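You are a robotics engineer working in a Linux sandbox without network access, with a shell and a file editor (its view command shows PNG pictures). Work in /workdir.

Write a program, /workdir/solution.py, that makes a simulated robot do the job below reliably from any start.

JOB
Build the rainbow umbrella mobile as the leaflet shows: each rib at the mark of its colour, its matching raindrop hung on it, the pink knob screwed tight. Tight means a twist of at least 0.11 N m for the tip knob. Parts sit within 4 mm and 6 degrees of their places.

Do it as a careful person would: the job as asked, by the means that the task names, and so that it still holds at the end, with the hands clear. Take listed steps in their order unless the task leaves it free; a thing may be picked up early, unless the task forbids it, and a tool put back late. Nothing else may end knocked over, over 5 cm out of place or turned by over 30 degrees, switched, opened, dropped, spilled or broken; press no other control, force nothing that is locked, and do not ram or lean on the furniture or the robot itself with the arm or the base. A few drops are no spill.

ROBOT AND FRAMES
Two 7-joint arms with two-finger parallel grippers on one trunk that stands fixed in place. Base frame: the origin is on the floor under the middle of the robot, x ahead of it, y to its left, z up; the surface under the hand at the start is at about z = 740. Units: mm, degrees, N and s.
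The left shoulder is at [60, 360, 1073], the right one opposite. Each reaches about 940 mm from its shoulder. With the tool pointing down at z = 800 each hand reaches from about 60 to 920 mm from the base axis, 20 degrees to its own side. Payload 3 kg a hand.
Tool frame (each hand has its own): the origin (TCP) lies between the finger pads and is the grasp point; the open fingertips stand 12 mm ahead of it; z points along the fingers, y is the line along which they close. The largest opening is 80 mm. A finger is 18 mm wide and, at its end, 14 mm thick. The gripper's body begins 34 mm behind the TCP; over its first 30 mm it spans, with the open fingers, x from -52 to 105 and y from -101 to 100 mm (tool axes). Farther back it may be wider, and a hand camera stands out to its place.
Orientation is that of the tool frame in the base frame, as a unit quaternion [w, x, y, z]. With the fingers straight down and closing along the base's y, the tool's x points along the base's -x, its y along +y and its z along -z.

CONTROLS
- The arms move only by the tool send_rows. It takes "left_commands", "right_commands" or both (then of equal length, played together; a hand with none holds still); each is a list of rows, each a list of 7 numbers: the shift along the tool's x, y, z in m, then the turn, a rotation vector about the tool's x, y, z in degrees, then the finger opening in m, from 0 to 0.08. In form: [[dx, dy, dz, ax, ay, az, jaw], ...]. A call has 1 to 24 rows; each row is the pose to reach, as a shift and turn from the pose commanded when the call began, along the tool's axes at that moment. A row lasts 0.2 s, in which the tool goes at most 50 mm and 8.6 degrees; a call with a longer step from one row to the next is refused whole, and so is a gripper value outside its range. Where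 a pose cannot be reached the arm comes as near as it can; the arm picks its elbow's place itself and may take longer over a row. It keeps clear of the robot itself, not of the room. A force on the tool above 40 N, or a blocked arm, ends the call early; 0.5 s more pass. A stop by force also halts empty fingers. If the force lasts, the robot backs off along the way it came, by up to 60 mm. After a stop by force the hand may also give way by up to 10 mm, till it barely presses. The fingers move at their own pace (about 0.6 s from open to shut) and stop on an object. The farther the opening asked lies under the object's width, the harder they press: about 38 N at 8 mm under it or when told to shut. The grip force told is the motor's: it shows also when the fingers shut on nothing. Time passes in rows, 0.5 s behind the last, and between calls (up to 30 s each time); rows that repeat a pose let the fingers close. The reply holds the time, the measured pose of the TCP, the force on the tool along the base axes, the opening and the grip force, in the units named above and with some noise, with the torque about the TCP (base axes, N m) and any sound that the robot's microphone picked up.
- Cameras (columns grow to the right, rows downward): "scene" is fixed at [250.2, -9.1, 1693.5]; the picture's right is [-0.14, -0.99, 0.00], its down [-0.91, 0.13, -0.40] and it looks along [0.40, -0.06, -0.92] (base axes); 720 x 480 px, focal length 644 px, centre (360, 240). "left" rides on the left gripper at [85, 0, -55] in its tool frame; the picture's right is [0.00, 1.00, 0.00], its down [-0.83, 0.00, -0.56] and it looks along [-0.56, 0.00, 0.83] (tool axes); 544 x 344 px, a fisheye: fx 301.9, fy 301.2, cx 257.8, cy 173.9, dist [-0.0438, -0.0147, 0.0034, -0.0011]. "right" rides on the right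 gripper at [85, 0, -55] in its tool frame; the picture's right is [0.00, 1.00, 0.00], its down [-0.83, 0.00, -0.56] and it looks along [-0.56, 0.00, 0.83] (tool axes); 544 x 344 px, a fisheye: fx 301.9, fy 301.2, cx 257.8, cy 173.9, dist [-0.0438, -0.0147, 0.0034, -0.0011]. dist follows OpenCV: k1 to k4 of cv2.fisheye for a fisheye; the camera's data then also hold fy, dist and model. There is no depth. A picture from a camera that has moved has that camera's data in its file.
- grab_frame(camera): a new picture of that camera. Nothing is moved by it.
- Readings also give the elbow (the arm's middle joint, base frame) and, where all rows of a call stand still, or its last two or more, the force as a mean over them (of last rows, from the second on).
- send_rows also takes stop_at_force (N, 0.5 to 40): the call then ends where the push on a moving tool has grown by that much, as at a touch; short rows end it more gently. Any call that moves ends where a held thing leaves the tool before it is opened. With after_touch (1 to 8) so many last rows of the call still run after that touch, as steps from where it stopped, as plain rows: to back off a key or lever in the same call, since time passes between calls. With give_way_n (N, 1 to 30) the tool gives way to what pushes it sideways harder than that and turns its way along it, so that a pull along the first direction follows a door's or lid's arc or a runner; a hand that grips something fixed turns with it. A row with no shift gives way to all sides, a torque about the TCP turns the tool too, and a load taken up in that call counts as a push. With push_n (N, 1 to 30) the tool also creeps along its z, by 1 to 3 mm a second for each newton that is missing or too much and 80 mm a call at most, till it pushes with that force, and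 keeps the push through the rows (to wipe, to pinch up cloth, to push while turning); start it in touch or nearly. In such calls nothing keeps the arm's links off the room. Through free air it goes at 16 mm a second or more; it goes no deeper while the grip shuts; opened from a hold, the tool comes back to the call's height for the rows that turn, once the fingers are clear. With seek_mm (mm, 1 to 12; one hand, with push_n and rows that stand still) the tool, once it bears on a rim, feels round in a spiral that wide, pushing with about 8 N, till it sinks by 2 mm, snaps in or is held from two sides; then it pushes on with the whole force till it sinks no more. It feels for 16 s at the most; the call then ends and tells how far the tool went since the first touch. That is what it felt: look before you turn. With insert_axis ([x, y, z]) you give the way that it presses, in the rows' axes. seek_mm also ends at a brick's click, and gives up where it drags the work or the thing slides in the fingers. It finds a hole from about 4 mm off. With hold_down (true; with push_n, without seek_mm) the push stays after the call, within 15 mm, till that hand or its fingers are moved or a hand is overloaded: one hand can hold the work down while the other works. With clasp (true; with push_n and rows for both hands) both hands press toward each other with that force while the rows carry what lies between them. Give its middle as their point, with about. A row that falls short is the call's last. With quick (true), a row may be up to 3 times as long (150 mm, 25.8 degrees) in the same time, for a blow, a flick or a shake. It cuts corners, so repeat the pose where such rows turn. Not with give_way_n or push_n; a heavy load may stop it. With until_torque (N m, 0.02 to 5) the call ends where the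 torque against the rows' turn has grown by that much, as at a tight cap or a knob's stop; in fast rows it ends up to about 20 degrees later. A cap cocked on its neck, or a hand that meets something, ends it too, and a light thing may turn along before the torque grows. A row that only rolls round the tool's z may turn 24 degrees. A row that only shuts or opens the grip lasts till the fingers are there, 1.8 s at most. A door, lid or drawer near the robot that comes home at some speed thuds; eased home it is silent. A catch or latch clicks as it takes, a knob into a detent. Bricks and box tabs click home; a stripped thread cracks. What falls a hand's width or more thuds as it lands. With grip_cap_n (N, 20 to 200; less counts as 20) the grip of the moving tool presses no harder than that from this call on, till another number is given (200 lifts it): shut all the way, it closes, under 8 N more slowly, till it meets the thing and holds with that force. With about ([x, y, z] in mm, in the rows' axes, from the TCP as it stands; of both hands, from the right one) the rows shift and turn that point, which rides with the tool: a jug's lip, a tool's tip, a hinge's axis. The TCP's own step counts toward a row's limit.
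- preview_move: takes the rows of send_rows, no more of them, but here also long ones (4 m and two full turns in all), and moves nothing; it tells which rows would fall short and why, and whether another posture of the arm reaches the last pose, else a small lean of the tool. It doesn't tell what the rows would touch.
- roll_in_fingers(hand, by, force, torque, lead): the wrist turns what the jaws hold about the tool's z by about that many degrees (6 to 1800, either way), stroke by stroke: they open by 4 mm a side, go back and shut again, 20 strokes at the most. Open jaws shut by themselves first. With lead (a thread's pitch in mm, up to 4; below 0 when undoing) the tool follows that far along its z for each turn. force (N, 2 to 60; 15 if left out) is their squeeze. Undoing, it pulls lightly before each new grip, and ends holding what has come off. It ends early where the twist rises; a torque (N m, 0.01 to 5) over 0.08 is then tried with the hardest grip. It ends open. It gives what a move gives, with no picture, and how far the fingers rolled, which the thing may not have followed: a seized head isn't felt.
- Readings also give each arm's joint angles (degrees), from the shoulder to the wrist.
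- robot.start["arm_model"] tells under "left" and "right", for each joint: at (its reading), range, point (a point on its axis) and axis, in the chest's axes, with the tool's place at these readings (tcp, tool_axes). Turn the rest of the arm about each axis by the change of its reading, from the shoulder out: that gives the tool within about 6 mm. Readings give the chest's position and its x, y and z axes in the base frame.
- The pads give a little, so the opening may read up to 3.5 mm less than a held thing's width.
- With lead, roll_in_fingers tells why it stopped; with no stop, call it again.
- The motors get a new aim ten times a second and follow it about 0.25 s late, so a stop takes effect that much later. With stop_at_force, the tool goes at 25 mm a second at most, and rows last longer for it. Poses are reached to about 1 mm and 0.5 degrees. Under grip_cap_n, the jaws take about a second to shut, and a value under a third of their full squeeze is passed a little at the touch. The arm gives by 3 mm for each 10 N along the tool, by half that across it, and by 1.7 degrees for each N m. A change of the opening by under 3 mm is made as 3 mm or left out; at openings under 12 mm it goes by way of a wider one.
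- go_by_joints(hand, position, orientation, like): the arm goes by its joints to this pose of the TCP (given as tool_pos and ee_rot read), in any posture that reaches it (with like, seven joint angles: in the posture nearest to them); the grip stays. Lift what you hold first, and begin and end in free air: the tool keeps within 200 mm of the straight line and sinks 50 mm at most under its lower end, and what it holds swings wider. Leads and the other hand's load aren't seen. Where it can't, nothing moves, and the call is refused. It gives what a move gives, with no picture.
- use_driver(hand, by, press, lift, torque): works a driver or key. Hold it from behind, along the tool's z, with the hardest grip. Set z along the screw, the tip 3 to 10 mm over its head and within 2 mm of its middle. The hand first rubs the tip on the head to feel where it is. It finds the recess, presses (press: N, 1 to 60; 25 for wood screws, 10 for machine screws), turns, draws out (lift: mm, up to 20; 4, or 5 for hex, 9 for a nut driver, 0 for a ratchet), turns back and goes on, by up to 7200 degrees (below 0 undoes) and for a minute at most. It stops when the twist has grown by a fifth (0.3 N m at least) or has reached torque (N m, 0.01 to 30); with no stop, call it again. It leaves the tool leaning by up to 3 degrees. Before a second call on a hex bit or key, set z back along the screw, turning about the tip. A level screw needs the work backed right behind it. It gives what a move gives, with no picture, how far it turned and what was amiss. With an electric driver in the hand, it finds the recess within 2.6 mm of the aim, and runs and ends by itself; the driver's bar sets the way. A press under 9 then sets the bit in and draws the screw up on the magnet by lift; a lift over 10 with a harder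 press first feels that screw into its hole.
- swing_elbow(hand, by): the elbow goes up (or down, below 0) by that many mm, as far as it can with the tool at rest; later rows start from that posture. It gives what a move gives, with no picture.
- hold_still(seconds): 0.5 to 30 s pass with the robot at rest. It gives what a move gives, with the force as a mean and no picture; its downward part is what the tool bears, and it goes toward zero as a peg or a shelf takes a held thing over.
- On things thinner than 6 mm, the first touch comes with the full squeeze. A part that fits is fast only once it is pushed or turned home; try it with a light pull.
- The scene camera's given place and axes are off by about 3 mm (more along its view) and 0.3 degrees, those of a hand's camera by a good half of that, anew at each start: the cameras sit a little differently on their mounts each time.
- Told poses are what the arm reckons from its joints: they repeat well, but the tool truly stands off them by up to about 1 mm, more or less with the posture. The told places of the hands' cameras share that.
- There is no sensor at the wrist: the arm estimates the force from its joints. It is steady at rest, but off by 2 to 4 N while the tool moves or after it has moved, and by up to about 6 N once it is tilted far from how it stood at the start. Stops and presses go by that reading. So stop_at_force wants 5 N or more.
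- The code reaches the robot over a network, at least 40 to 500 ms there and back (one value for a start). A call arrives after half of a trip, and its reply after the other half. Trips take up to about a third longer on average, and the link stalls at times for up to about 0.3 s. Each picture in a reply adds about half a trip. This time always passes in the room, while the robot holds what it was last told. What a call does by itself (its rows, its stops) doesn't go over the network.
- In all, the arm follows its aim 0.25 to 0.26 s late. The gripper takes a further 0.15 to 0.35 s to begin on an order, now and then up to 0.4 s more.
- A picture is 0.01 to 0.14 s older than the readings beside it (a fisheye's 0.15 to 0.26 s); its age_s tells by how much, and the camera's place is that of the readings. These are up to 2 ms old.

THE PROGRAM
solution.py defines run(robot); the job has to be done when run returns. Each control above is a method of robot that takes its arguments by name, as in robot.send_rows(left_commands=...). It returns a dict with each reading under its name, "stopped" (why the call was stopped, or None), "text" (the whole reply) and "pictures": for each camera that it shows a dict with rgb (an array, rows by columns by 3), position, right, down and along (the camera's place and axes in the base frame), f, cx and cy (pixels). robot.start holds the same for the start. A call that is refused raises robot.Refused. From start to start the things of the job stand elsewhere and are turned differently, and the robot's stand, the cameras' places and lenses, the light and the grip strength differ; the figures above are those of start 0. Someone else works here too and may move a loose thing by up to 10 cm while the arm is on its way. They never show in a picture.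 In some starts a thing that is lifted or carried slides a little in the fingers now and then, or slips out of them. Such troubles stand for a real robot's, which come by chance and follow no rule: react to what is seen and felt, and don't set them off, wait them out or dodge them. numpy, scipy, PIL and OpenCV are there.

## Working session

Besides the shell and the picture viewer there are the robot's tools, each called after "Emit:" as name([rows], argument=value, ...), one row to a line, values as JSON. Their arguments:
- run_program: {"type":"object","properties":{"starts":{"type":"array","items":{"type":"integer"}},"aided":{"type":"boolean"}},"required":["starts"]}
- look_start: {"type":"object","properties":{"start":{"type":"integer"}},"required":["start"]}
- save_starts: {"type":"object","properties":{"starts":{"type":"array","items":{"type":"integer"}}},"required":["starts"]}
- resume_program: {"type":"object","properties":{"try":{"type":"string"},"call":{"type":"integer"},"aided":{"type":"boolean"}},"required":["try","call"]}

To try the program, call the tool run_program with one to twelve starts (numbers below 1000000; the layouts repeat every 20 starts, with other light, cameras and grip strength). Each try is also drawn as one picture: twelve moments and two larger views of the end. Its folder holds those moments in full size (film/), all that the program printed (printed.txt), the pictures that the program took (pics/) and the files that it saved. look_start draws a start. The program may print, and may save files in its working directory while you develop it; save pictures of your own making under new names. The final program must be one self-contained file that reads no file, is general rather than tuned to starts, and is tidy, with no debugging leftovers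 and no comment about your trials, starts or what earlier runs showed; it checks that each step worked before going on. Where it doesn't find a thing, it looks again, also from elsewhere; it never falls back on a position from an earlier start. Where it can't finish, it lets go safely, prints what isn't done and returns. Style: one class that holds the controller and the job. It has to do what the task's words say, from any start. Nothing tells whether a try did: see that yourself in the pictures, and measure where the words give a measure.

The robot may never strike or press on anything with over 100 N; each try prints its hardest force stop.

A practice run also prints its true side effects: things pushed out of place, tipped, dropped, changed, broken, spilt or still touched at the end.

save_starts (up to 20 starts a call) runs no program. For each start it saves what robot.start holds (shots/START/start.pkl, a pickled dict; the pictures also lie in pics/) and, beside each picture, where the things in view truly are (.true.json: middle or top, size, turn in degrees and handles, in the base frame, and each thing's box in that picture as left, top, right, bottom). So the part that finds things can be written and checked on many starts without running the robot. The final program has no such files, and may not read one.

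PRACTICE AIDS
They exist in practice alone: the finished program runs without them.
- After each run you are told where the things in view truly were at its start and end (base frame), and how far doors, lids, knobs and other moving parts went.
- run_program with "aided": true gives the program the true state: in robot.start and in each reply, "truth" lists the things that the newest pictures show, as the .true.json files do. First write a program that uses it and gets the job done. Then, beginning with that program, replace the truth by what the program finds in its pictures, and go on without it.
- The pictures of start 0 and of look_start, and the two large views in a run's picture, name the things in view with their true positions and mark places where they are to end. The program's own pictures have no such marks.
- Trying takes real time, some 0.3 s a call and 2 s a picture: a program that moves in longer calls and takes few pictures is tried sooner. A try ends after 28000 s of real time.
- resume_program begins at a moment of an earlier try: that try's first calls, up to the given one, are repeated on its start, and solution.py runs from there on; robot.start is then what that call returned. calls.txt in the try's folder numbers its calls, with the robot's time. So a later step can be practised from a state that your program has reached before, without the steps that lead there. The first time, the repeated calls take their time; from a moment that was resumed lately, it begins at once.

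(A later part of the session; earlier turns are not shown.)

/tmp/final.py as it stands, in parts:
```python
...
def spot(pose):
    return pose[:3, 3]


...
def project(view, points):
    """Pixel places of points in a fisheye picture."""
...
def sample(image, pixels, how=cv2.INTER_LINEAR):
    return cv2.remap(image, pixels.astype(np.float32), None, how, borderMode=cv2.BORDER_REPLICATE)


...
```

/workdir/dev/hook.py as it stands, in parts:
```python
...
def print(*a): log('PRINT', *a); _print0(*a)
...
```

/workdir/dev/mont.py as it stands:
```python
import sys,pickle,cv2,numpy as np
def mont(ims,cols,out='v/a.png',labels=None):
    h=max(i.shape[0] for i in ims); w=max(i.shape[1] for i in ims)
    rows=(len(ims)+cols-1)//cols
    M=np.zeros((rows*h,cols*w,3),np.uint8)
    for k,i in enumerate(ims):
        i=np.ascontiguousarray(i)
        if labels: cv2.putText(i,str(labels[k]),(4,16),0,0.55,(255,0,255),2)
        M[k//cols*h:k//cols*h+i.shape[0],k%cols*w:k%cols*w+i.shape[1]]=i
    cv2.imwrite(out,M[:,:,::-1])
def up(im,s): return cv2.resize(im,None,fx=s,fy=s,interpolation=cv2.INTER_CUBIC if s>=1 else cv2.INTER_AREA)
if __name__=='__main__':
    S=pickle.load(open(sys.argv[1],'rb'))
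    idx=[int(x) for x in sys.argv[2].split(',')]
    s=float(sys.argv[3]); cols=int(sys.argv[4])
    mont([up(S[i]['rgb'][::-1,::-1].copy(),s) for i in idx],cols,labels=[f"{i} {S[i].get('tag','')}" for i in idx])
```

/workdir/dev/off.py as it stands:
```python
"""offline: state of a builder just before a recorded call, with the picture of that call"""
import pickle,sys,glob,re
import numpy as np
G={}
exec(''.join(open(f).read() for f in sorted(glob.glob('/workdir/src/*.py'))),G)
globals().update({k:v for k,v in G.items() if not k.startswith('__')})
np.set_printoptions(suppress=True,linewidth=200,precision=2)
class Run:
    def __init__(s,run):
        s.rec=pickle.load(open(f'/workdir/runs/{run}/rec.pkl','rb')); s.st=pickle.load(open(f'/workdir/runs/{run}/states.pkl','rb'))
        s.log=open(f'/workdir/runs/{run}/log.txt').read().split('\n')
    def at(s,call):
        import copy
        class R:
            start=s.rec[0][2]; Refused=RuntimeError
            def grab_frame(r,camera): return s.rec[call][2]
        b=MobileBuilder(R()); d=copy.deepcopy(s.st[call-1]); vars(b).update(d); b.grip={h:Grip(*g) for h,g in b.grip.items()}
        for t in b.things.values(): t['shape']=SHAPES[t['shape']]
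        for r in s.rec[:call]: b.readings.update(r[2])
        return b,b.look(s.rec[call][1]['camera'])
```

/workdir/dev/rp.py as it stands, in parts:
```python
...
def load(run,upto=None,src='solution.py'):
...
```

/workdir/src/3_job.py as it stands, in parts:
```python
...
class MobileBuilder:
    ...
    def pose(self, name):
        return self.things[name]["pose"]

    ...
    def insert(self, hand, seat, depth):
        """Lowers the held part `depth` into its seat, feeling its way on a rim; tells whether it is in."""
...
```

```bash
cd /workdir; dev/L 040_start619 '=====' NEVER 170 | grep -v "picture\|go_b" | head -150
```

```text
===== hang_raindrop green raindrop
#1 send r 16 p [ 553.6 -153. 965. ] F [ 0.4 -0.7 1.7] w 79.9 t 774.2 
#2 send r 16 p [ 492.2 -150.4 965.5] F [ 1.7 -0.4 0.6] w 79.9 t 778.0 
#4 send r 12 p [ 484.3 -201.2 964.7] F [ 0.2 -1.1 1.2] w 79.9 t 781.2 
#6 send r 12 p [ 533.2 -217.8 964.5] F [ 1.6 -0.9 0.6] w 79.9 t 784.4 
#8 send r 12 p [ 557.8 -172.3 965.1] F [ 1.5 -0.5 1.1] w 79.9 t 787.6 
#10 send r 5 p [546.5 -41.1 965.7] F [-0.1 0.2 2.5] w 38.9 t 803.5 
#12 send r 13 f8 p [548.8 -39.4 914.5] F [ 0.6 -0.6 1.6] w 38.9 t 807.1 
#13 send r 2 p [549. -40.1 914. ] F [ 1. -2.6 2.1] w 24.6 t 808.5 
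#14 send r 4 p [548.3 -39.2 918.1] F [ 0.7 -0.3 -8.1] w 24.6 t 810.0 
#15 send r 14 f10 p [515.6 9.6 923.1] F [ 1.3 0.6 -7.6] w 24.6 t 813.4 
#16 send r 5 p [515.7 9.1 916. ] F [ 1.1 -0.1 -7.2] w 24.6 t 815.0 
#17 send r 2 p [515.8 9.2 916.3] F [1.3 0. 2.2] w 48.6 t 816.2 
#18 send r 7 p [516. 9. 976.2] F [ 1. -0.4 1.4] w 48.6 t 818.2 
PRINT green raindrop: the stand was in the way of the green raindrop
#20 send r 16 p [503.3 -73.6 970.4] F [0.4 1. 2.3] w 79.4 t 822.5 
#21 send r 16 p [ 491.1 -150.5 964.5] F [0.7 0.2 1.2] w 79.4 t 826.3 
#23 send r 12 p [ 483.9 -200.8 965.1] F [ 0.2 -0.2 0.9] w 79.4 t 829.5 
#25 send r 12 p [ 532.5 -218.1 965.2] F [1.2 0.6 0.8] w 79.4 t 832.7 
#29 send r 12 p [ 557.1 -172.1 964.9] F [ 1.7 -1.2 2. ] w 79.4 t 838.5 
#31 send r 17 p [ 549.6 -173.9 962.2] F [1.4 0.4 0.4] w 0.0 t 850.1 
#32 send r 16 p [ 542.7 -175.4 959.8] F [2.4 0.1 1.2] w 0.0 t 854.0 
#34 send r 21 f8 p [ 542.8 -174.7 858.2] F [1.4 0.5 0.9] w 0.0 t 860.1 
#35 send r 20 f8 p [ 542.8 -175.2 766.6] F [1.2 0.6 1.2] w 0.0 t 864.7 
#36 send r 14 f6 p [ 542.3 -174.4 755.9] F [0.9 0.3 1.7] w 0.0 t 867.4 STOP the force on the tool changed by as much as was asked; the
#37 send r 9 {'push_n': 6.0} p [ 541.9 -163.4 756.1] F [ 0.7 -0.7 3.9] w 0.0 t 869.0 STOP the force on the tool passed its limit at 40 N (the reading
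#38 send r 4 p [ 542.4 -163.4 776.3] F [ 1.1 -1.3 0.7] w 0.0 t 870.4 
PRINT green raindrop: the green raindrop had to be drawn into the open
#39 send r 2 p [ 542.4 -163.4 776.2] F [ 1.1 -1.3 0.6] w 8.1 t 871.6 
#40 send r 6 p [ 542.4 -163.1 805.5] F [1.4 1. 0.6] w 8.1 t 873.4 
#41 send r 15 p [ 541.9 -163.5 960.2] F [1.2 0.6 0.6] w 8.1 t 877.0 
#42 send r 4 p [ 490.2 -121.6 965.4] F [ 0.9 -0.4 1. ] w 79.9 t 878.5 
#44 send r 12 p [ 485.8 -173.1 964.9] F [ 1. -0.9 1.5] w 79.9 t 881.7 
#46 send r 12 p [ 534.1 -187. 964.7] F [ 1.6 -0.1 1.2] w 79.9 t 884.9 
#48 send r 12 p [ 557.3 -139.7 964.9] F [ 1.6 -0.2 0.2] w 79.9 t 888.1 
#50 send r 17 p [ 550. -156. 962.8] F [ 1.3 -0.1 1.1] w 0.0 t 899.8 
#51 send r 17 p [ 543.4 -172.3 960.3] F [ 2. -0.3 1. ] w 0.0 t 903.8 
#52 send r 21 f8 p [ 543.8 -171.8 858.2] F [1.1 0. 1.8] w 0.0 t 908.6 
#53 send r 20 f8 p [ 544.2 -172.2 766.4] F [2.8 0.7 0.8] w 0.0 t 913.2 
#54 send r 14 f6 p [ 543.8 -171.9 755.6] F [ 2.1 -0.2 2.1] w 0.0 t 915.9 STOP the force on the tool changed by as much as was asked; the
#55 send r 9 {'push_n': 6.0} p [ 544.8 -162.1 756. ] F [1.9 0.2 1.6] w 6.5 t 917.3 STOP the force on the tool passed its limit at 40 N (the reading
#56 send r 4 p [ 544.3 -162.3 775.6] F [ 1. -1.1 1.5] w 0.0 t 918.7 
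PRINT green raindrop: the green raindrop had to be drawn into the open
#57 send r 2 p [ 544.4 -162.2 775.6] F [ 0.9 -1.2 1.5] w 8.1 t 920.1 
#58 send r 6 p [ 544.1 -162.2 805.7] F [ 0.2 -0.8 2.2] w 8.1 t 922.0 
#59 send r 15 p [ 544.4 -162.7 960.1] F [1. 0.5 2. ] w 8.1 t 925.6 
#60 send r 4 p [ 491.3 -118.4 964.6] F [ 0.8 -0.3 1.3] w 79.9 t 927.0 
#62 send r 12 p [ 486.2 -169.7 965.2] F [2.1 0.1 1.4] w 79.9 t 930.2 
#64 send r 12 p [ 535.7 -183.4 964.7] F [ 1. -0.3 1.1] w 79.9 t 933.5 
#66 send r 12 p [ 557.5 -135.6 965.6] F [0.2 0.4 1.3] w 79.9 t 936.7 
#68 send r 12 p [ 543.8 -169.6 959.6] F [0.7 0.7 1.8] w 0.0 t 947.0 
#69 send r 21 f8 p [ 543.9 -169.9 857.6] F [ 1.3 -0.5 1.1] w 0.0 t 951.8 
#70 send r 20 f8 p [ 543.9 -170.4 766.5] F [ 1.6 -0.6 1.2] w 0.0 t 956.4 
#71 send r 14 f6 p [ 544.1 -169.9 756. ] F [ 1.2 1. -0.1] w 0.0 t 959.2 STOP the force on the tool changed by as much as was asked; the
#72 send r 9 {'push_n': 6.0} p [ 540.9 -164.7 756.1] F [ 1.4 -1. 2.3] w 0.0 t 960.6 STOP the force on the tool passed its limit at 40 N (the reading
#73 send r 4 p [ 541.7 -164.6 776. ] F [ 0.9 -0.7 0.6] w 0.0 t 962.0 
PRINT green raindrop: the green raindrop had to be drawn into the open
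#74 send r 2 p [ 541.7 -164.6 776. ] F [ 0.9 -0.7 0.6] w 8.1 t 963.4 
#75 send r 6 p [ 540.7 -163.9 805.3] F [0.8 0. 1.1] w 8.1 t 965.3 
#76 send r 15 p [ 540.6 -164.4 960.8] F [0.7 0.4 0.7] w 8.1 t 968.9 
#77 send r 12 p [ 505.2 -141. 963.2] F [1. 1. 2.3] w 79.9 t 972.1 
#78 send r 11 p [ 475.9 -120.9 965.1] F [ 0.9 -0.9 0.9] w 79.9 t 974.9 
#80 send r 12 p [ 472.6 -171.9 964.4] F [0.1 0.1 1.4] w 79.9 t 978.1 
#82 send r 12 p [ 522. -184.4 965.1] F [0.3 1.3 0.9] w 79.9 t 981.3 
#86 send r 12 p [ 542.7 -138.1 964.8] F [0.9 0.9 1.2] w 79.9 t 987.3 
#88 send r 15 p [ 544.6 -168.5 960.5] F [0.6 0.5 0.7] w 0.0 t 998.5 
#90 send r 21 f8 p [ 544.2 -167.9 859. ] F [1.7 0.2 1.9] w 0.0 t 1004.7 
#91 send r 20 f8 p [ 543.8 -168.2 766.8] F [0.2 0.3 1.4] w 0.0 t 1009.3 
#92 send r 14 f6 p [ 543.8 -167.6 755.8] F [ 0.6 -0.2 1.7] w 0.0 t 1012.0 STOP the force on the tool changed by as much as was asked; the
#93 send r 15 {'push_n': 6.0} p [ 495.7 -140.3 755.7] F [ 2.4 -0.9 5.2] w 0.0 t 1015.7 
#94 send r 4 p [ 495.9 -140.1 774.4] F [ 0.4 0.5 -0.5] w 0.0 t 1017.1 
PRINT green raindrop: the green raindrop had to be drawn into the open
#95 send r 2 p [ 495.9 -140.2 774.3] F [ 0.5 0.4 -0.5] w 8.1 t 1018.5 
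#96 send r 6 p [ 496.1 -140. 804.6] F [1.2 0.7 0.3] w 8.1 t 1020.3 
#97 send r 15 p [ 495.1 -139.7 960.3] F [ 1.5 -0.5 0. ] w 8.1 t 1023.9 
#98 send r 19 p [ 441.8 -118.8 964.3] F [ 1.4 -0.2 0.7] w 79.7 t 1028.4 
#100 send r 12 p [ 440.4 -170. 964.9] F [ 2.2 -0.8 0.3] w 79.7 t 1031.6 
#102 send r 12 p [ 490.2 -181.5 964.7] F [1.5 0.6 0.8] w 79.7 t 1034.8 
#104 send r 12 p [ 510. -133.6 965.2] F [0.1 0. 1.8] w 79.7 t 1038.0 
#106 send r 14 p [ 488.4 -253.7 1027.7] F [ 1. -0.1 0.7] w 79.7 t 1045.2 
#107 send r 13 p [ 469.8 -355.8 1080.7] F [1.3 0.3 0.7] w 79.7 t 1048.5 
#108 send l 12 p [515.1 10. 963.8] F [-0.3 0.8 1.1] w 38.6 t 1051.5 
#110 send l 12 f8 p [516.2 9.2 915.2] F [ 0.4 -0.9 1.4] w 38.6 t 1055.0 
#111 send l 2 p [516.3 8.6 915.4] F [-0.1 -1.4 0. ] w 24.8 t 1056.5 
#112 send l 4 p [516.1 9.2 919.4] F [ 0.7 0.5 -8.5] w 24.8 t 1057.9 
#113 send l 10 f10 p [515.2 48.9 923.5] F [-1.4 1.1 -9.6] w 24.8 t 1060.5 
#114 send l 5 p [515.1 49.2 916.6] F [-1.5 -1.1 -7.6] w 24.8 t 1062.2 
#115 send l 2 p [515.3 49.2 916.9] F [ 1.4 -0.4 -0.1] w 48.9 t 1063.4 
#116 send l 7 p [515. 48.9 976.7] F [-0.4 -1.5 -0.1] w 48.9 t 1065.4 
PRINT green raindrop: the stand was in the way of the green raindrop
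#118 send l 11 p [ 341. 340.7 1129.9] F [-0.7 -0.3 -0.2] w 48.9 t 1068.7 
#119 send r 8 p [ 477.2 -132.7 963.9] F [0.9 0.1 1.4] w 79.7 t 1070.9 
#122 send r 12 p [ 472.2 -183.2 965.1] F [ 1.4 -0.9 0.6] w 79.7 t 1075.4 
#124 send r 12 p [ 522.8 -198.1 965. ] F [2.2 0.2 1.2] w 79.7 t 1078.6 
#126 send r 12 p [ 544.7 -151. 965.5] F [ 0.8 -0.4 1.4] w 79.7 t 1081.8 
#128 send r 5 p [ 532.2 -155.3 959.8] F [ 1.5 0. -0.5] w 49.7 t 1086.6 
#129 send r 17 f8 p [ 531.8 -154.9 878.9] F [0.6 0.3 0.8] w 49.7 t 1090.6 
#130 send r 17 f8 p [ 532.1 -155.2 802.2] F [2. 1.4 1. ] w 49.7 t 1094.7 
#132 send r 11 f8 p [ 532.9 -155.3 760.1] F [1.5 0.1 1.2] w 49.7 t 1097.7 
#133 send r 13 f7 p [ 533.2 -155.4 752. ] F [ 1. 1. -0.4] w 49.7 t 1100.3 STOP the force on the tool changed by as much as was asked; the
#134 send r 2 p [ 532.3 -155.3 752. ] F [-0.2 1.2 0.2] w 34.8 t 1102.3 
#135 send r 4 p [ 531.9 -155.3 776.6] F [0.4 0.6 1.3] w 34.8 t 1103.7 
#136 send r 7 p [ 533. -155.7 960.7] F [ 1. -0.5 0.9] w 34.8 t 1105.7 
#137 send r 20 p [ 550. -35.8 1038.7] F [ 1.3 0.1 -0.7] w 34.8 t 1110.4 
#138 send l 11 p [ 550.5 50.5 1109.8] F [-0.2 0.2 4.1] w 25.9 t 1113.4 
#140 send l 13 f8 p [ 545.6 13. 1075.4] F [0.1 0.7 2.7] w 25.9 t 1116.9 
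#141 send l 2 p [ 545.4 13.1 1075.3] F [-1.7 0.2 2.2] w 3.8 t 1118.3 
#142 send r 2 p [ 550.4 -35.5 1039.7] F [1.4 0.2 1.5] w 48.9 t 1119.7 
#143 send r 7 p [ 550.6 -78.1 1081.7] F [0.8 0.4 1. ] w 48.9 t 1121.7 
#144 send r 11 p [ 507.8 -223.6 1080.3] F [ 2.2 -0.2 0.3] w 48.9 t 1124.6 
#145 send r 11 p [ 469.1 -355.2 1079.3] F [1.1 0. 0.4] w 48.9 t 1127.4 
#146 send l 9 p [ 550.1 84. 1025. ] F [1.6 0.8 1.7] w 3.8 t 1129.8 
#147 send l 3 p [ 549.8 84.1 1019.6] F [ 1.8 -0.3 0.9] w 3.8 t 1131.0 
#148 send r 18 p [ 535.8 -80.8 1095.7] F [2.7 0.8 0.4] w 48.9 t 1135.3 
#150 send r 18 p [ 469.3 -356.3 1079.4] F [1.4 1. 1.1] w 48.9 t 1139.7 
 far end [-1.28 -0. -0.7 ]
PRINT green raindrop: there is no way to take the stand
PRINT RESULT green raindrop False
===== leave hands
#152 send l 13 p [ 635.1 160.7 1020.5] F [ 0.3 -0.5 0.2] w 3.8 t 1143.2 
#153 send l 16 f8 p [635.4 159.6 945.7] F [-0.8 -1. 0.2] w 3.8 t 1147.1 
#154 send l 15 f8 p [636. 159.7 871.4] F [ 1.4 -0.3 1.2] w 3.8 t 1150.7 
#155 send l 15 f8 p [636.3 159.1 833. ] F [ 0.3 -0.2 0.5] w 3.8 t 1153.3 STOP the force on the tool changed by as much as was asked; the 
#156 send l 2 p [636.2 159.1 832.9] F [ 0.3 -0.1 0.6] w 17.8 t 1154.7 
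#157 send l 5 p [635.6 159.8 960.2] F [ 0.3 -0.3 -0.1] w 17.8 t 1156.3 
#158 send l 13 p [ 340.2 339.9 1129.4] F [1.2 0.8 0.4] w 17.8 t 1159.5 
```

```bash
cd /workdir; python3 - <<'E'
import pickle,numpy as np
rec=pickle.load(open('runs/040_start619/rec.pkl','rb'))
for k in (36,37,55,72,93):
    print(k, rec[k][1].keys()); print(np.round(np.array(rec[k][1]['right_commands'])[[0,1,-1]]*[1000,1000,1000,1,1,1,1000],1)); print('\n'.join(l for l in rec[k][2]['text'].split('\n') if not l.startswith(('left','chest'))))
E
ls runs/040_start619 runs/040_start619/film | head -40; cat dev/rp.py
```

```text
36 dict_keys(['right_commands', 'stop_at_force'])
[[ 0.  -0.   0.8 -0.  -0.  -0.   0. ]
 [ 0.  -0.   2.3 -0.  -0.  -0.   0. ]
 [ 0.2 -0.1 18.1 -0.1 -0.4 -0.1  0. ]]
clock: 867.4
right_tool_pos: [542.3, -174.4, 755.9]
right_ee_rot: [0.002, 0.501, 0.866, -0.001]
right_ft_force: [0.9, 0.3, 1.7]
right_moment: [-0.08, 0.08, 0.13]
right_grip_width: 0.0
right_grip_force: 31.8
right_joint angles: [21.3, 30.6, -0.3, 131.4, -0.2, 17.9, 81.4]
right_elbow: [276.0, -276.1, 1302.9]
right joints allow a turn about the tool's z of: [80.0, -330.0]
stopped in row 11 (right hand): the force on the tool changed by as much as was asked; the commanded pose now lies on the row's line, as far along as the tool got
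37 dict_keys(['right_commands', 'push_n'])
[[ 1.9  1.1 -0.   0.   0.   0.   0. ]
 [ 5.6  3.2 -0.   0.   0.   0.   0. ]
 [26.  15.  -0.1  0.   0.   0.   0. ]]
clock: 869.0
right_tool_pos: [541.9, -163.4, 756.1]
right_ee_rot: [0.001, 0.5, 0.866, -0.002]
right_ft_force: [0.7, -0.7, 3.9]
right_moment: [0.16, 0.14, -0.06]
right_grip_width: 0.0
right_grip_force: 0.1
right_joint angles: [22.5, 31.0, -0.3, 130.6, -0.2, 18.5, 82.5]
right_elbow: [275.8, -271.0, 1301.1]
right joints allow a turn about the tool's z of: [80.0, -330.0]
stops so far: 1, the hardest at 40 N
stopped in row 5 (right hand): the force on the tool passed its limit at 40 N (the readings are from after the stop); the commanded pose is now the measured one
55 dict_keys(['right_commands', 'push_n'])
[[ 1.9  1.1 -0.  -0.  -0.  -0.   0. ]
 [ 5.6  3.2 -0.  -0.  -0.  -0.   0. ]
 [25.9 15.1 -0.1 -0.  -0.  -0.   0. ]]
clock: 917.3
right_tool_pos: [544.8, -162.1, 756.0]
right_ee_rot: [0.0, 0.499, 0.867, -0.001]
right_ft_force: [1.9, 0.2, 1.6]
right_moment: [-0.1, 0.22, 0.09]
right_grip_width: 6.5
right_grip_force: 0.1
right_joint angles: [31.6, 31.6, -7.7, 129.8, 11.9, 19.3, 73.6]
right_elbow: [266.0, -246.1, 1299.0]
right joints allow a turn about the tool's z of: [80.0, -330.0]
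stops so far: 2, the hardest at 40 N
stopped in row 5 (right hand): the force on the tool passed its limit at 40 N (the readings are from after the stop); the commanded pose is now the measured one
72 dict_keys(['right_commands', 'push_n'])
[[ -2.1  -0.   -0.    0.    0.   -0.    0. ]
 [ -6.4  -0.   -0.    0.    0.   -0.    0. ]
 [-30.   -0.1  -0.    0.    0.   -0.    0. ]]
clock: 960.6
right_tool_pos: [540.9, -164.7, 756.1]
right_ee_rot: [0.002, 0.867, -0.498, -0.001]
right_ft_force: [1.4, -1.0, 2.3]
right_moment: [0.11, 0.08, 0.13]
right_grip_width: 0.0
right_grip_force: 0.0
right_joint angles: [29.4, 31.0, -5.9, 130.7, 9.4, 18.7, -104.9]
right_elbow: [266.8, -253.1, 1301.1]
right joints allow a turn about the tool's z of: [260.0, -150.0]
stops so far: 3, the hardest at 40 N
stopped in row 4 (right hand): the force on the tool passed its limit at 40 N (the readings are from after the stop); the commanded pose is now the measured one
93 dict_keys(['right_commands', 'push_n'])
[[ -1.1   1.8   0.   -0.    0.   -0.    0. ]
 [ -3.2   5.5   0.   -0.    0.   -0.    0. ]
 [-27.4  47.7   0.3  -0.    0.   -0.    0. ]]
clock: 1015.7
right_tool_pos: [495.7, -140.3, 755.7]
right_ee_rot: [0.002, 0.707, -0.707, -0.001]
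right_ft_force: [2.4, -0.9, 5.2]
right_moment: [0.04, 0.08, 0.1]
right_grip_width: 0.0
right_grip_force: 21.2
right_joint angles: [26.7, 28.2, 0.0, 136.8, -0.1, 15.2, -63.1]
right_elbow: [258.0, -260.0, 1312.9]
right joints allow a turn about the tool's z of: [230.0, -190.0]
stops so far: 3, the hardest at 40 N
runs/040_start619:
calls.txt
film
film.png
log.txt
pics
printed.txt
rec.pkl
solution.py
states.pkl

runs/040_start619/film:
00_0s.png
01_41s.png
02_78s.png
03_116s.png
04_167s.png
05_235s.png
06_293s.png
07_408s.png
08_678s.png
09_850s.png
10_1005s.png
11_1160s.png
"""offline replay of a recorded run through the current solution.py: rp.load(run) -> namespace with _FITS"""
import sys,pickle; sys.path.insert(0,'dev')
from mont import *
def load(run,upto=None,src='solution.py'):
    G={}; exec(open(src).read(),G)
    rec=pickle.load(open(f'runs/{run}/rec.pkl','rb'))[:upto]
    class Dead:
        Refused=RuntimeError
        def __getattr__(s,n): raise EOFError
    try: (G.get('experiment') or G['_run0'])(G['Spy'](Dead(),rec))
    except Exception as e: print('replay ended:',repr(e)[:200])
    G['rec']=rec
    return G
def overlay(G,v,items,others=(),s=3,pad=20,reach=2,size=None):
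    im=up(np.clip(v['rgb'],0,255).astype(np.uint8),s); P=[]
    for it in items:
        pts,sl,off,w=G['match_edges'](v,it,reach,[*v['hands'],*others,*(m for m in items if m is not it)])
        if not len(pts): continue
        px=G['project'](v,pts); P.append(px)
        for p,o,k in zip(px,off,w):
            c=(0,255,0) if k>0 and abs(o)<1 else (255,255,0) if k>0 else (255,0,255)
            cv2.circle(im,tuple(int(round(a*16)) for a in (p+0.5)*s-0.5),16,c,-1,cv2.LINE_AA,4)
    if P:
        P=np.vstack(P); lo=np.maximum(P.min(0)-pad,0); hi=P.max(0)+pad
        im=im[int(lo[1]*s):int(hi[1]*s),int(lo[0]*s):int(hi[0]*s)]
    if size: im=im[:size[1],:size[0]]
    return im[::-1,::-1].copy()
def show(G,ids,cols=3,s=3,**kw):
    ims=[];lab=[]
    for i in ids:
        f=G['_FITS'][i]; items=[{**it,'pose':f['out'][0]@it['pose']} for it in f['items']]
        for v in f['views']:
            ims.append(overlay(G,v,items,f['others'],s,**kw)); lab.append(f"{i} {f['out'][1]:.2f}")
    mont(ims,cols,labels=lab)
def pics(run,ids=None,cols=3,s=1):
    rec=pickle.load(open(f'runs/{run}/rec.pkl','rb'))
    P=[(i,r[2]['pictures'][r[1]['camera']]['rgb']) for i,r in enumerate(rec) if r[0]=='grab_frame' and (ids is None or i in ids)]
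    mont([up(p[::-1,::-1].copy(),s) for i,p in P],cols,labels=[i for i,p in P])
if __name__=='__main__':
    a=sys.argv
    if a[1]=='pics': pics(a[2],None if a[3]=='all' else [int(x) for x in a[3].split(',')],int(a[4]),float(a[5]))
    if a[1]=='fits': show(load(a[2]),[int(x) for x in a[3].split(',')],int(a[4]),float(a[5]))
    if a[1]=='log': print('\n'.join(load(a[2])['_LOG']))
```

```bash
cd /workdir; python3 dev/rp.py pics 040_start619 26,27,28,30,103,127,131 3 1; cat dev/mc2.py; cat dev/x9.py
```

```text
"""random flat poses by zone, followed through drags and stand moves until a grip is found"""
import sys,time; sys.path.insert(0,'dev')
from off import *
rng=np.random.default_rng(int(sys.argv[1]))
def state(run,n):
    R=Run(run); i=min(k for k in R.st if len(R.st[k]['mounted'])==n and R.rec[k+1][0]=='grab_frame' and not R.st[k]['held'])
    return lambda: R.at(i+1)[0]
def verdict(b,nm):
    s=''
    def ms(p): b.set_pose('stand',p)
    def dr(name,hand,tool,m): b.set_pose(name,m@b.pose(name)); raise Trouble('drag')
    b.move_stand=ms; b.drag=dr
    for _ in range(5):
        c=b.best_grip(nm)
        if c: return s+'FPL'[b.grips(nm)[c[1]].use]
        try: b.make_way(nm)
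        except Trouble as t: s+='D' if 'drag' in str(t) else 'W'; continue
        break
    return s+'-'
for run,nm,n in [x.split(':') for x in sys.argv[3:]]:
    nm=nm.replace('_',' '); new=state(run,int(n)); s=1 if 'rib' in nm else -1
    for zone,(x0,x1,y0,y1,z) in dict(outer=(-110,110,65,150,742),top=(-90,90,-30,30,759),inner=(-110,110,-150,-65,742),front=(-190,-120,-120,100,742),back=(120,170,-120,100,742)).items():
        C=Counter(); t=time.time(); bad=[]
        while sum(C.values())<int(sys.argv[2])*(3 if zone=='inner' else 1):
            b=new(); b.racked.discard(nm); R=spot(b.pose(kind_of(nm)+' rack'))
            P=shift(R[0]+rng.uniform(x0,x1),R[1]+s*rng.uniform(y0,y1),z)@turn(z=rng.uniform(0,360))@turn(x=rng.choice([-90,90]))@shift(*-b.things[nm]['shape']['skin'].mean(0))
            b.set_pose(nm,P); sk=b.skin([nm]); h=b.things[kind_of(nm)+' rack']['shape']['solids'][0][2]
            if z<750 and (((abs(sk[:,0]-R[0])<h[0])&(abs(sk[:,1]-R[1])<h[1])).any() or norm(sk[:,:2]-spot(b.pose('stand'))[:2],axis=1).min()<65): continue
            if z>750 and b.racked and KDTree(b.skin(list(b.racked))).query(sk)[0].min()<4: continue
            v=verdict(b,nm); C[v]+=1
            if v.endswith('-'): bad.append(np.round(sk.mean(0)[:2]-R[:2]))
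        print(run[-3:],nm,zone,dict(sorted(C.items())),'%.1fs'%((time.time()-t)/sum(C.values())),*bad,flush=True)

# deliberate slip-outs in the ordinary job
_take0 = MobileBuilder.take
P_SLIP = {'rib': 0.12, 'raindrop': 0.15, 'ring': 0.4, 'knob': 0.4}
def _take(self, name, hands, goal):
    if not hasattr(self, 'rng'): self.rng = np.random.default_rng(int(abs(self.robot.start['left_tool_pos'][0]) * 10 + sum(p['rgb'].sum() % 1000 for p in self.robot.start.get('pictures', {}).values()))); self.seen = set(); self.slip = {}
    self.slip = {}
    if name in self.racked or name in ('ring', 'knob') and name not in self.seen:
        if self.rng.random() < P_SLIP.get(kind_of(name), 0.0):
            self.seen.add(name); u = self.rng.random()
            self.slip[name] = self.rng.uniform(*((5, 25) if u < 0.15 else (25, 210) if u < 0.55 else (210, 600)))
    hand = _take0(self, name, hands, goal)
    log('TOOK', name, hand, brief(self.held[hand][1]), 'use', self.grip[hand].use, 'w', self.width(hand))
    return hand
MobileBuilder.take = _take
_send0 = MobileBuilder.send
def _send(self, hand, poses, start=None, **options):
    name = self.held.get(hand, [None])[0]
    if name in getattr(self, 'slip', {}):
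        path = np.cumsum(norm(np.diff([spot(p) for p in [self.tool(hand), *poses]], axis=0), axis=1))
        if path[-1] > self.slip[name]:
            k = int(np.argmax(path > self.slip.pop(name)))
            _send0(self, hand, poses[:k + 1], start, **options)
            log('DROP', name, brief(self.pose(name)))
            self.set_fingers(hand, 8.0 + self.width(hand)); self.set_fingers(hand, 0.0)
            return False
        self.slip[name] -= path[-1]
    return _send0(self, hand, poses, start, **options)
MobileBuilder.send = _send
_srch0 = MobileBuilder.search
def _srch(self, name):
    was = name in self.lost; _srch0(self, name)
    if was: log('FOUND', name, brief(self.pose(name)))
MobileBuilder.search = _srch
```

View /workdir/v/a.png

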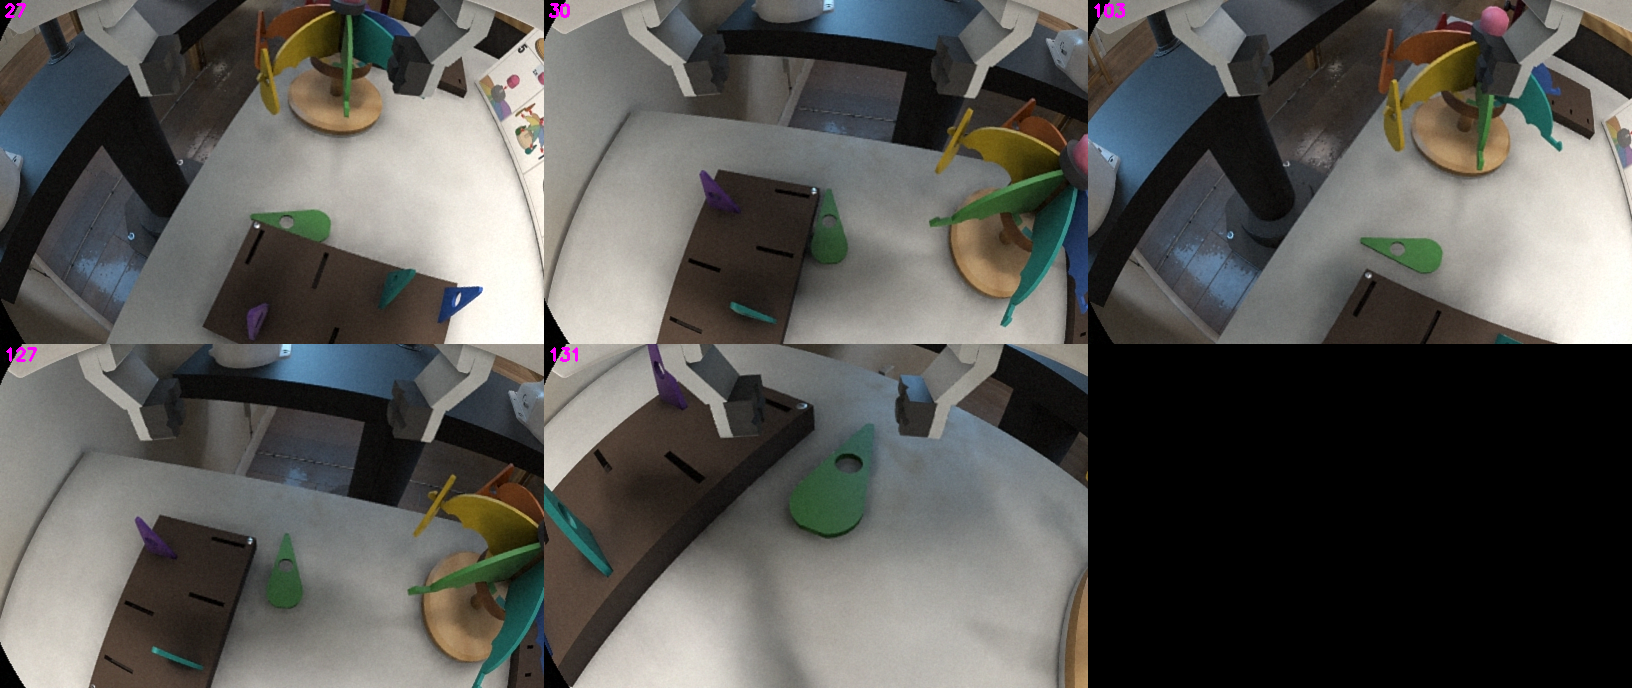

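View /workdir/runs/040_start619/film/09_850s.png

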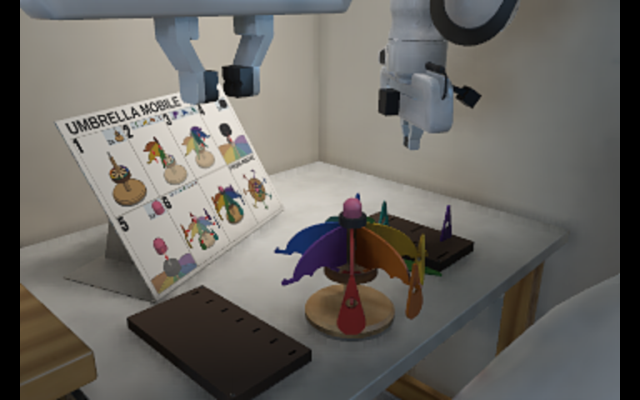

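```bash
cd /workdir; cat src/2_vision.py
```

```text
# ------------------------------------------------------------------ pictures
# A view is a white-balanced picture with its lens and the poses of its camera and its hand.
# A thing is a dict with a shape, a pose and a tone (a colour's index, PINK or DARK).

CAMERA = shift(85.0, 0.0, -54.65) @ turn(y=-34.25) @ turn(z=90.0)      # in the tool frame


def thing(form, pose, tone=None):
    return {"shape": form, "pose": pose, "tone": tone}


def project(view, points):
    """Pixel places of points in a fisheye picture."""
    x, y, z = np.moveaxis(carry(inv(view["pose"]), points), -1, 0)
    radius = np.maximum(np.hypot(x, y), 1e-9)
    angle = np.minimum(np.arctan2(radius, z), 1.3)
    scale = angle * np.polyval([*view["dist"][::-1], 1.0], angle ** 2) / radius
    return np.stack([x * scale, y * scale], -1) * view["focal"] + view["centre"]


def in_picture(view, pixels, border=4):
    size = np.array(view["rgb"].shape[1::-1])
    return ((pixels > border) & (pixels < size - 1 - border)).all(-1) \
        & (norm(pixels - view["centre"], axis=-1) < 292)


def sample(image, pixels, how=cv2.INTER_LINEAR):
    return cv2.remap(image, pixels.astype(np.float32), None, how, borderMode=cv2.BORDER_REPLICATE)


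def hidden(points, eye, things):
    """Which points lie behind the solids of these things, seen from `eye`."""
    behind = np.zeros(len(points), bool)
    for item in things:
        for pose, low, high, cells in item["shape"]["solids"]:
            back = inv(item["pose"] @ pose)
            start, end = carry(back, points), carry(back, eye)
            if np.all((end > low) & (end < high)):
                continue
            ray = end - start + 1e-9
            a, b = (low - start) / ray, (high - start) / ray
            enter = np.maximum(np.minimum(a, b).max(1), 0.0)
            leave = np.minimum(np.maximum(a, b).min(1), 1.0)
            hit = np.flatnonzero((enter < leave) & ~behind)
            if cells is not None and len(hit):
                parts = np.linspace(enter[hit], leave[hit], 14, axis=1)[..., None]
                inside = start[hit, None] + parts * ray[hit, None]
                index = np.round((inside - low) * 4).astype(int)
                hit = hit[cells[index[..., 2], index[..., 0]].any(1)]
            behind[hit] = True
    return behind


def hue_and_saturation(rgb):
    hsv = cv2.cvtColor(np.clip(rgb, 1.0, None).astype(np.float32), cv2.COLOR_RGB2HSV)
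    return hsv[..., 0], hsv[..., 1]


def likeness(rgb, tone):
    """From 0 to 1: how well colours match the hue of a tone."""
    hue, saturation = hue_and_saturation(rgb)
    width = np.array([16.0, 11.0, 13.0, 35.0, 25.0, 22.0, 28.0, 22.0])[tone]
    return np.exp(-(wrap(hue - HUES[tone]) / width) ** 2) * np.clip((saturation - 0.12) / 0.25, 0, 1)


def white_balance(rgb):
    """The colour of the bright, nearly grey and unclipped part of a picture."""
    pixels = cv2.GaussianBlur(rgb.astype(np.float32), (0, 0), 1.0).reshape(-1, 3)
    pixels = pixels[(pixels.max(1) < 250) & (pixels.min(1) > 0.65 * pixels.max(1))]
    pixels = pixels[pixels.min(1) >= np.percentile(pixels.min(1), 60)]
    return np.median(pixels / pixels.mean(1, keepdims=True), 0)


# ------------------------------------------------------------------ fitting outlines

def match_edges(view, item, reach, others):
    """Looks for a thing's outline within `reach` pixels of where its pose puts it.

    Gives the outline's visible points, the pixels by which each moves across the edge for a mm,
    the distance to the edge found and that edge's weight (0 where there is none).
    """
    form, pose, eye = item["shape"], item["pose"], spot(view["pose"])
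    edges = form["edges"] @ pose[:3, :3].T
    edges[:, 0] += spot(pose)
    sight = eye - edges[:, 0]
    keep = (edges[:, 2] * sight).sum(1) * (edges[:, 3] * sight).sum(1) < 0
    keep &= in_picture(view, project(view, edges[:, 0]))
    keep[keep] = ~hidden(edges[keep, 0] + 0.35 * unit(edges[keep, 4]), eye, [item, *others])
    points, tones = edges[keep, 0], np.broadcast_to(form.get("tones", item["tone"]), len(keep))[keep]
    if not len(points):
        return points, points, np.zeros(0), np.zeros(0)
    pixels = project(view, points)
    slope = np.stack([project(view, points + 0.1 * axis) - pixels for axis in np.eye(3)], 2) * 10
    ahead = unit(np.einsum("nij,nj->ni", slope, edges[keep, 1]))
    across = ahead[:, ::-1] * [1, -1]
    across *= np.sign(np.einsum("ni,nij,nj->n", across, slope, edges[keep, 4]))[:, None]

    steps = np.arange(-reach - 2.0, reach + 2.01, 0.5)
    line = pixels[:, None] + steps[:, None] * across[:, None]
    profile = np.mean([sample(view["rgb"], line + k * ahead[:, None], cv2.INTER_CUBIC)
                       for k in (-0.8, 0.0, 0.8)], 0)
    strength = norm(profile[:, 4:-1] - profile[:, 1:-4], axis=2)
    strength = (strength[:, 1:] + strength[:, :-1]) / 2
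    inner, outer = profile[:, :-6], profile[:, 6:]
    dark, tint = (tones == DARK)[:, None], np.minimum(tones, PINK)[:, None]
    darker = (outer.sum(2) - inner.sum(2)) / np.maximum(outer.sum(2), 30.0)
    fitting = np.where(dark, np.clip(2.5 * darker, 0, 1),
                       np.clip(likeness(inner, tint) - 0.8 * likeness(outer, tint), 0, 1))[:, 1:-1]
    before, here, after = strength[:, :-2], strength[:, 1:-1], strength[:, 2:]
    steps = steps[4:-4]
    score = np.sqrt(here) * fitting * ((here >= before) & (here > after) & (here > 7) & (fitting > 0.15))
    best = (score * (1 - 0.5 * (steps / reach) ** 2)).argmax(1)
    at = np.arange(len(best)), best
    bend = np.minimum(before[at] - 2 * here[at] + after[at], -1e-6)
    offset = steps[best] + np.clip(0.25 * (before[at] - after[at]) / bend, -0.25, 0.25)
    return points, np.einsum("ni,nij->nj", across, slope), offset, np.minimum(score[at] / 3.5, 1.0)


def fit(views, items, slack, others=(), reaches=(6, 4, 2.5, 2), frame=None):
    """Moves things as one body till their outlines lie on the edges in the views.

    `slack` tells how far off the six coordinates of `frame` (else of the first thing) may be.
    Gives the motion in the base frame, the share of the outline found and the points found.
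    """
    frame = items[0]["pose"] if frame is None else frame
    stiffness = np.diag(1.0 / np.square(slack))
    step, motion, share, found = np.zeros(6), np.eye(4), 0.0, 0
    for reach in reaches:
        moved = [{**item, "pose": motion @ item["pose"]} for item in items]
        matches = [match_edges(view, item, reach,
                               [*view["hands"], *others, *(m for m in moved if m is not item)])
                   for view in views for item in moved]
        points, slopes, offsets, weights = (np.concatenate(part) for part in zip(*matches))
        if np.count_nonzero(weights) < 8:
            return motion, 0.0, 0
        now = motion @ frame
        rows = np.hstack([slopes @ now[:3, :3],
                          np.radians(np.cross(points - spot(now), slopes) @ now[:3, :3])])
        change = np.zeros(6)
        for scale in np.geomspace(reach, max(0.5, reach / 4), 8):
            weight = weights / (1 + ((offsets - rows @ change) / scale) ** 2) ** 2
            change = np.linalg.solve(rows.T @ (rows * weight[:, None]) + stiffness,
                                     rows.T @ (weight * offsets) - stiffness @ step)
        step = untwist(twist(step) @ twist(change))
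        motion = frame @ twist(step) @ inv(frame)
        found = np.count_nonzero((weights > 0) & (abs(offsets - rows @ change) < 1.0))
        share = found / len(points)
    return motion, share, found


def far_end_shift(view, item):
    """The shift that puts the far end of a held flat part where the hand's camera sees it, if it does."""
    points, slopes, offsets, weights = match_edges(view, item, 9, [])
    across = abs(unit(slopes) @ view["tool"][:3, 1]) < 0.5
    rows = project(view, points)[:, 1]
    end = across & (rows < rows[across].min(initial=1000.0) + 1.5) & (weights > 0.2)
    if np.count_nonzero(end) < 3:
        return None
    return np.median(slopes[end] * (offsets[end] / norm(slopes[end], axis=1) ** 2)[:, None], 0)


# ------------------------------------------------------------------ searching the table

CELL = 2.0
GRID = np.stack(np.meshgrid(np.arange(280, 960, CELL), np.arange(-660, 420, CELL), indexing="ij"), -1)


def plan(view, height):
    """The picture laid out on a level plane, and where it shows that plane."""
    points = np.dstack([GRID, np.full(GRID.shape[:2], height)])
    pixels, sparse = project(view, points), points[2::4, 2::4]
    behind = hidden(sparse.reshape(-1, 3), spot(view["pose"]), view["hands"]).reshape(sparse.shape[:2])
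    behind = cv2.resize(cv2.dilate(behind.astype(np.uint8), np.ones((3, 3))), GRID.shape[1::-1])
    return sample(view["rgb"], pixels), in_picture(view, pixels) & (behind == 0)


def paleness(views, height):
    """Near 0 where some view shows bare table, well below it on dark or coloured things."""
    layers = []
    for view in views:
        rgb, seen = plan(view, height)
        level = np.log(np.maximum(rgb.min(2), 12.0))
        layers.append(np.where(seen, level - np.percentile(level[seen], 75), np.nan))
    return np.array(layers)


def stencil(mask):
    return (mask / mask.sum()).astype(np.float32)


def offsets_within(radius):
    return np.mgrid[-radius:radius + 1:CELL, -radius:radius + 1:CELL]


def smooth(image, kernel):
    return cv2.filter2D(image.astype(np.float32), -1, kernel.astype(np.float32))


def peaks(score, count, area=True, apart=30):
    """The cells with the highest scores, some way apart."""
    score, cells = np.where(area, score, -np.inf), []
    for _ in range(count):
        cells.append(np.unravel_index(score.argmax(), score.shape))
        score[norm(GRID - GRID[cells[-1]], axis=2) < apart] = -np.inf
    return cells


def rack_guesses(views, form):
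    """Dark oblongs of a rack's size with pale table on all four sides."""
    pale = np.nan_to_num(np.fmax.reduce(paleness(views, TABLE + RACK_HEIGHT)), nan=-0.6)
    half, (x, y), scores = form["solids"][0][2], offsets_within(150), []
    yaws = np.arange(-18, 19, 3)
    for yaw in np.radians(yaws):
        u, v = x * np.cos(yaw) + y * np.sin(yaw), y * np.cos(yaw) - x * np.sin(yaw)
        sides = []
        for a, b, length, width in ((u, v, half[0], half[1]), (v, u, half[1], half[0])):
            for sign in (-1, 1):
                band = (abs(b) < width) & (abs(sign * a - length) < 12)
                sides.append(smooth(pale, stencil(band & (sign * a > length))
                                    - stencil(band & (sign * a < length))))
        scores.append(np.mean(sides, 0) + np.min(sides, 0))
    return [shift(*GRID[cell], TABLE + RACK_HEIGHT) @ turn(z=yaws[np.argmax(scores, 0)[cell]])
            for cell in peaks(np.max(scores, 0), 3)]


def tone_maps(views, height):
    """For each tone, how well the views agree that there is something of it at this height."""
    total, count = 0.0, 0
    for view in views:
        rgb, seen = plan(view, height)
        total, count = total + seen * likeness(rgb, np.arange(8)[:, None, None]), count + seen
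    return (total / np.maximum(count, min(2, len(views)))).astype(np.float32)


def pattern_guesses(probes, height, area):
    """Level poses that bring each probe (a map, x, y) onto a high value of its map."""
    best, yaws = np.full(GRID.shape[:2], -np.inf), np.zeros(GRID.shape[:2])
    for yaw in range(0, 360, 5):
        score = sum(np.roll(layer, -np.int32(np.round(carry(turn(z=yaw), (x, y, 0))[:2] / CELL)), (0, 1))
                    for layer, x, y in probes)
        yaws[score > best] = yaw
        best = np.maximum(best, score)
    return [shift(*GRID[cell], height) @ turn(z=yaws[cell]) for cell in peaks(best, 4, area, 12)]


def stand_guesses(views, area, ribs):
    """Poses at which the hub's marks and the mounted ribs show their colours."""
    probes = []
    for height, radii in ((0, (100, 108)), (20, (50, 84)), (44, (20, 54))):
        maps = [cv2.GaussianBlur(layer, (0, 0), 1.0) for layer in tone_maps(views, HUB_TOP + height)]
        places = [(k, radius, 0) for k in ribs for radius in radii]
        places += [(k, 33, side) for k in range(7) for side in (-14, 14) if height == 0]
        probes += [(maps[k], *carry(turn(z=k * SECTOR + side), (radius, 0, 0))[:2])
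                   for k, radius, side in places]
    return pattern_guesses(probes, HUB_TOP, area)


def ring_guesses(views, area):
    """Dark grey discs with pale table all round."""
    x, y = offsets_within(34)
    radius, angle = np.hypot(x, y), np.degrees(np.arctan2(y, x))
    pale = np.nan_to_num(np.fmax.reduce(paleness(views, TABLE + RING_HEIGHT / 2)), nan=-0.6)
    round_it = [smooth(pale, stencil((abs(radius - 27) < 5) & (abs(wrap(angle - a)) < 30)))
                for a in range(0, 360, 60)]
    score = np.sort(round_it, 0)[1] - smooth(pale, stencil(abs(radius - 11) < 5))
    return [shift(*GRID[cell], TABLE) for cell in peaks(score, 8, area)]


def knob_guesses(views, area):
    """Pink blobs."""
    radius = np.hypot(*offsets_within(30))
    score = smooth(tone_maps(views, TABLE + 12)[PINK], stencil(radius < 11) - stencil(abs(radius - 25) < 4))
    return [shift(*GRID[cell], TABLE) for cell in peaks(score, 4, area)]


def face_tones(views, item, others):
    """How well the visible face of a flat part matches each of the seven colours."""
    outline = item["shape"]["skin"] * [1, 0, 1]
    middle = outline.mean(0) + [0, 0, 12]
    points, votes = carry(item["pose"], middle + 0.75 * (outline - middle)), []
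    for view in views:
        pixels = project(view, points)
        seen = in_picture(view, pixels) & ~hidden(points, spot(view["pose"]), [*view["hands"], *others])
        if seen.any():
            votes.append(likeness(sample(view["rgb"], pixels[None, seen]), np.arange(7)[:, None]))
    return np.hstack(votes).mean(1) if votes else np.zeros(7)


def tumbled_guesses(views, item, twins, area):
    """Poses, turned any way, in which a flat part covers the patches of its colour that aren't its twins'."""
    patches = []
    for view in views:
        strong = np.clip((hue_and_saturation(view["rgb"])[1] - 0.3) / 0.2, 0, 1)
        patch = 1.6 * np.minimum(1.5 * strong * likeness(view["rgb"], item["tone"]), 1.0) - 0.6
        for twin in twins:
            pixels = project(view, carry(twin["pose"], twin["shape"]["skin"]))
            hull = cv2.convexHull(np.int32(pixels))
            cv2.polylines(cv2.fillConvexPoly(patch, hull, 0.0), [hull], True, 0.0, 7)
        patches.append({**view, "rgb": patch.astype(np.float32)})
    _, low, _, cells = item["shape"]["solids"][0]
    z, x = np.nonzero(cells[10::20, 10::20])
    face = np.stack([low[0] + 2.5 + 5 * x, 0 * x, low[2] + 2.5 + 5 * z], 1)
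    face = face[::len(face) // 120 + 1]
    middle = face.mean(0)

    def cover(turns, places, blur):
        points = np.einsum("nij,kj->nki", turns.as_matrix(), face - middle) + places[:, None]
        score = -0.05 * len(views) * np.maximum(TABLE - points[..., 2].min(1), 0.0)
        for view in patches:
            pixels = project(view, points)
            values = sample(cv2.GaussianBlur(view["rgb"], (0, 0), blur), pixels) * in_picture(view, pixels)
            score += values.mean(1) * (0.1 + abs((turns.apply([0, 1, 0]) * unit(spot(view["pose"]) - places)).sum(1)))
        return score

    heights = TABLE + np.array([2.0, 20.0, 45.0, 80.0])
    blobs = [sum(cv2.GaussianBlur(np.maximum(values, 0) * seen, (0, 0), 5.0)
                 for values, seen in (plan(view, height) for view in patches)) for height in heights]
    chance, guesses = np.random.default_rng(0), []
    for cell in peaks(np.max(blobs, 0), 2, area, 50):
        start = np.r_[GRID[cell], heights[np.argmax(blobs, 0)[cell]]]
        turns = Rotation.from_quat(chance.normal(size=(2400, 4)))
        places = start + chance.normal(size=(2400, 3)) * 9.0
        for size, groups in zip(np.geomspace(12.0, 1.0, 10), (60, 60, 40, 30, 20, 15, 10, 8, 6, 4)):
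            score = cover(turns, places, 0.5 + size / 4)
            kept = []
            for k in np.argsort(-score)[:600]:
                if len(kept) < groups and (not kept or (turns[kept] * turns[k].inv()).magnitude().min() > 0.4):
                    kept.append(k)
            parents = np.repeat(kept, 900 // len(kept))
            noise = chance.normal(size=(len(parents), 6)) * size * (np.diff(parents, prepend=-1) == 0)[:, None]
            winners = turns[kept], places[kept]
            turns = Rotation.from_rotvec(noise[:, :3], degrees=True) * turns[parents]
            places = places[parents] + 0.5 * noise[:, 3:]
        guesses += [shift(*place) @ turn(*rotation.as_rotvec(degrees=True)) @ shift(*-middle)
                    for rotation, place in zip(*winners)]
    return guesses
```

```bash
cd /workdir; python3 - <<'E'
import sys; sys.path.insert(0,'dev')
from off import *
R=Run('040_start619')
for call in (30,127):
    b,v=R.at(call)
    rx=b.pose('rib rack')[0,3]; print('rack',spot(b.pose('rib rack')),spot(b.pose('raindrop rack')))
    for y in (-250,-170,-120):
        xs=np.arange(360,480,2.0); px=project(v,np.stack([xs,0*xs+y,0*xs+740],1)); val=sample(v['rgb'],px[None])[0].mean(1)
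        k=np.argmax(np.diff(val)); print(call,y,'edge',xs[k]+1,xs[k]+1-rx)
E
```

```text
rack [599.85 185.74 757.  ] [ 602.49 -253.41  757.  ]
30 -250 edge 403.0 -196.85015100373334
30 -170 edge 403.0 -196.85015100373334
30 -120 edge 401.0 -198.85015100373334
rack [599.85 185.74 757.  ] [ 602.49 -253.41  757.  ]
127 -250 edge 401.0 -198.85015100373334
127 -170 edge 401.0 -198.85015100373334
127 -120 edge 401.0 -198.85015100373334
```

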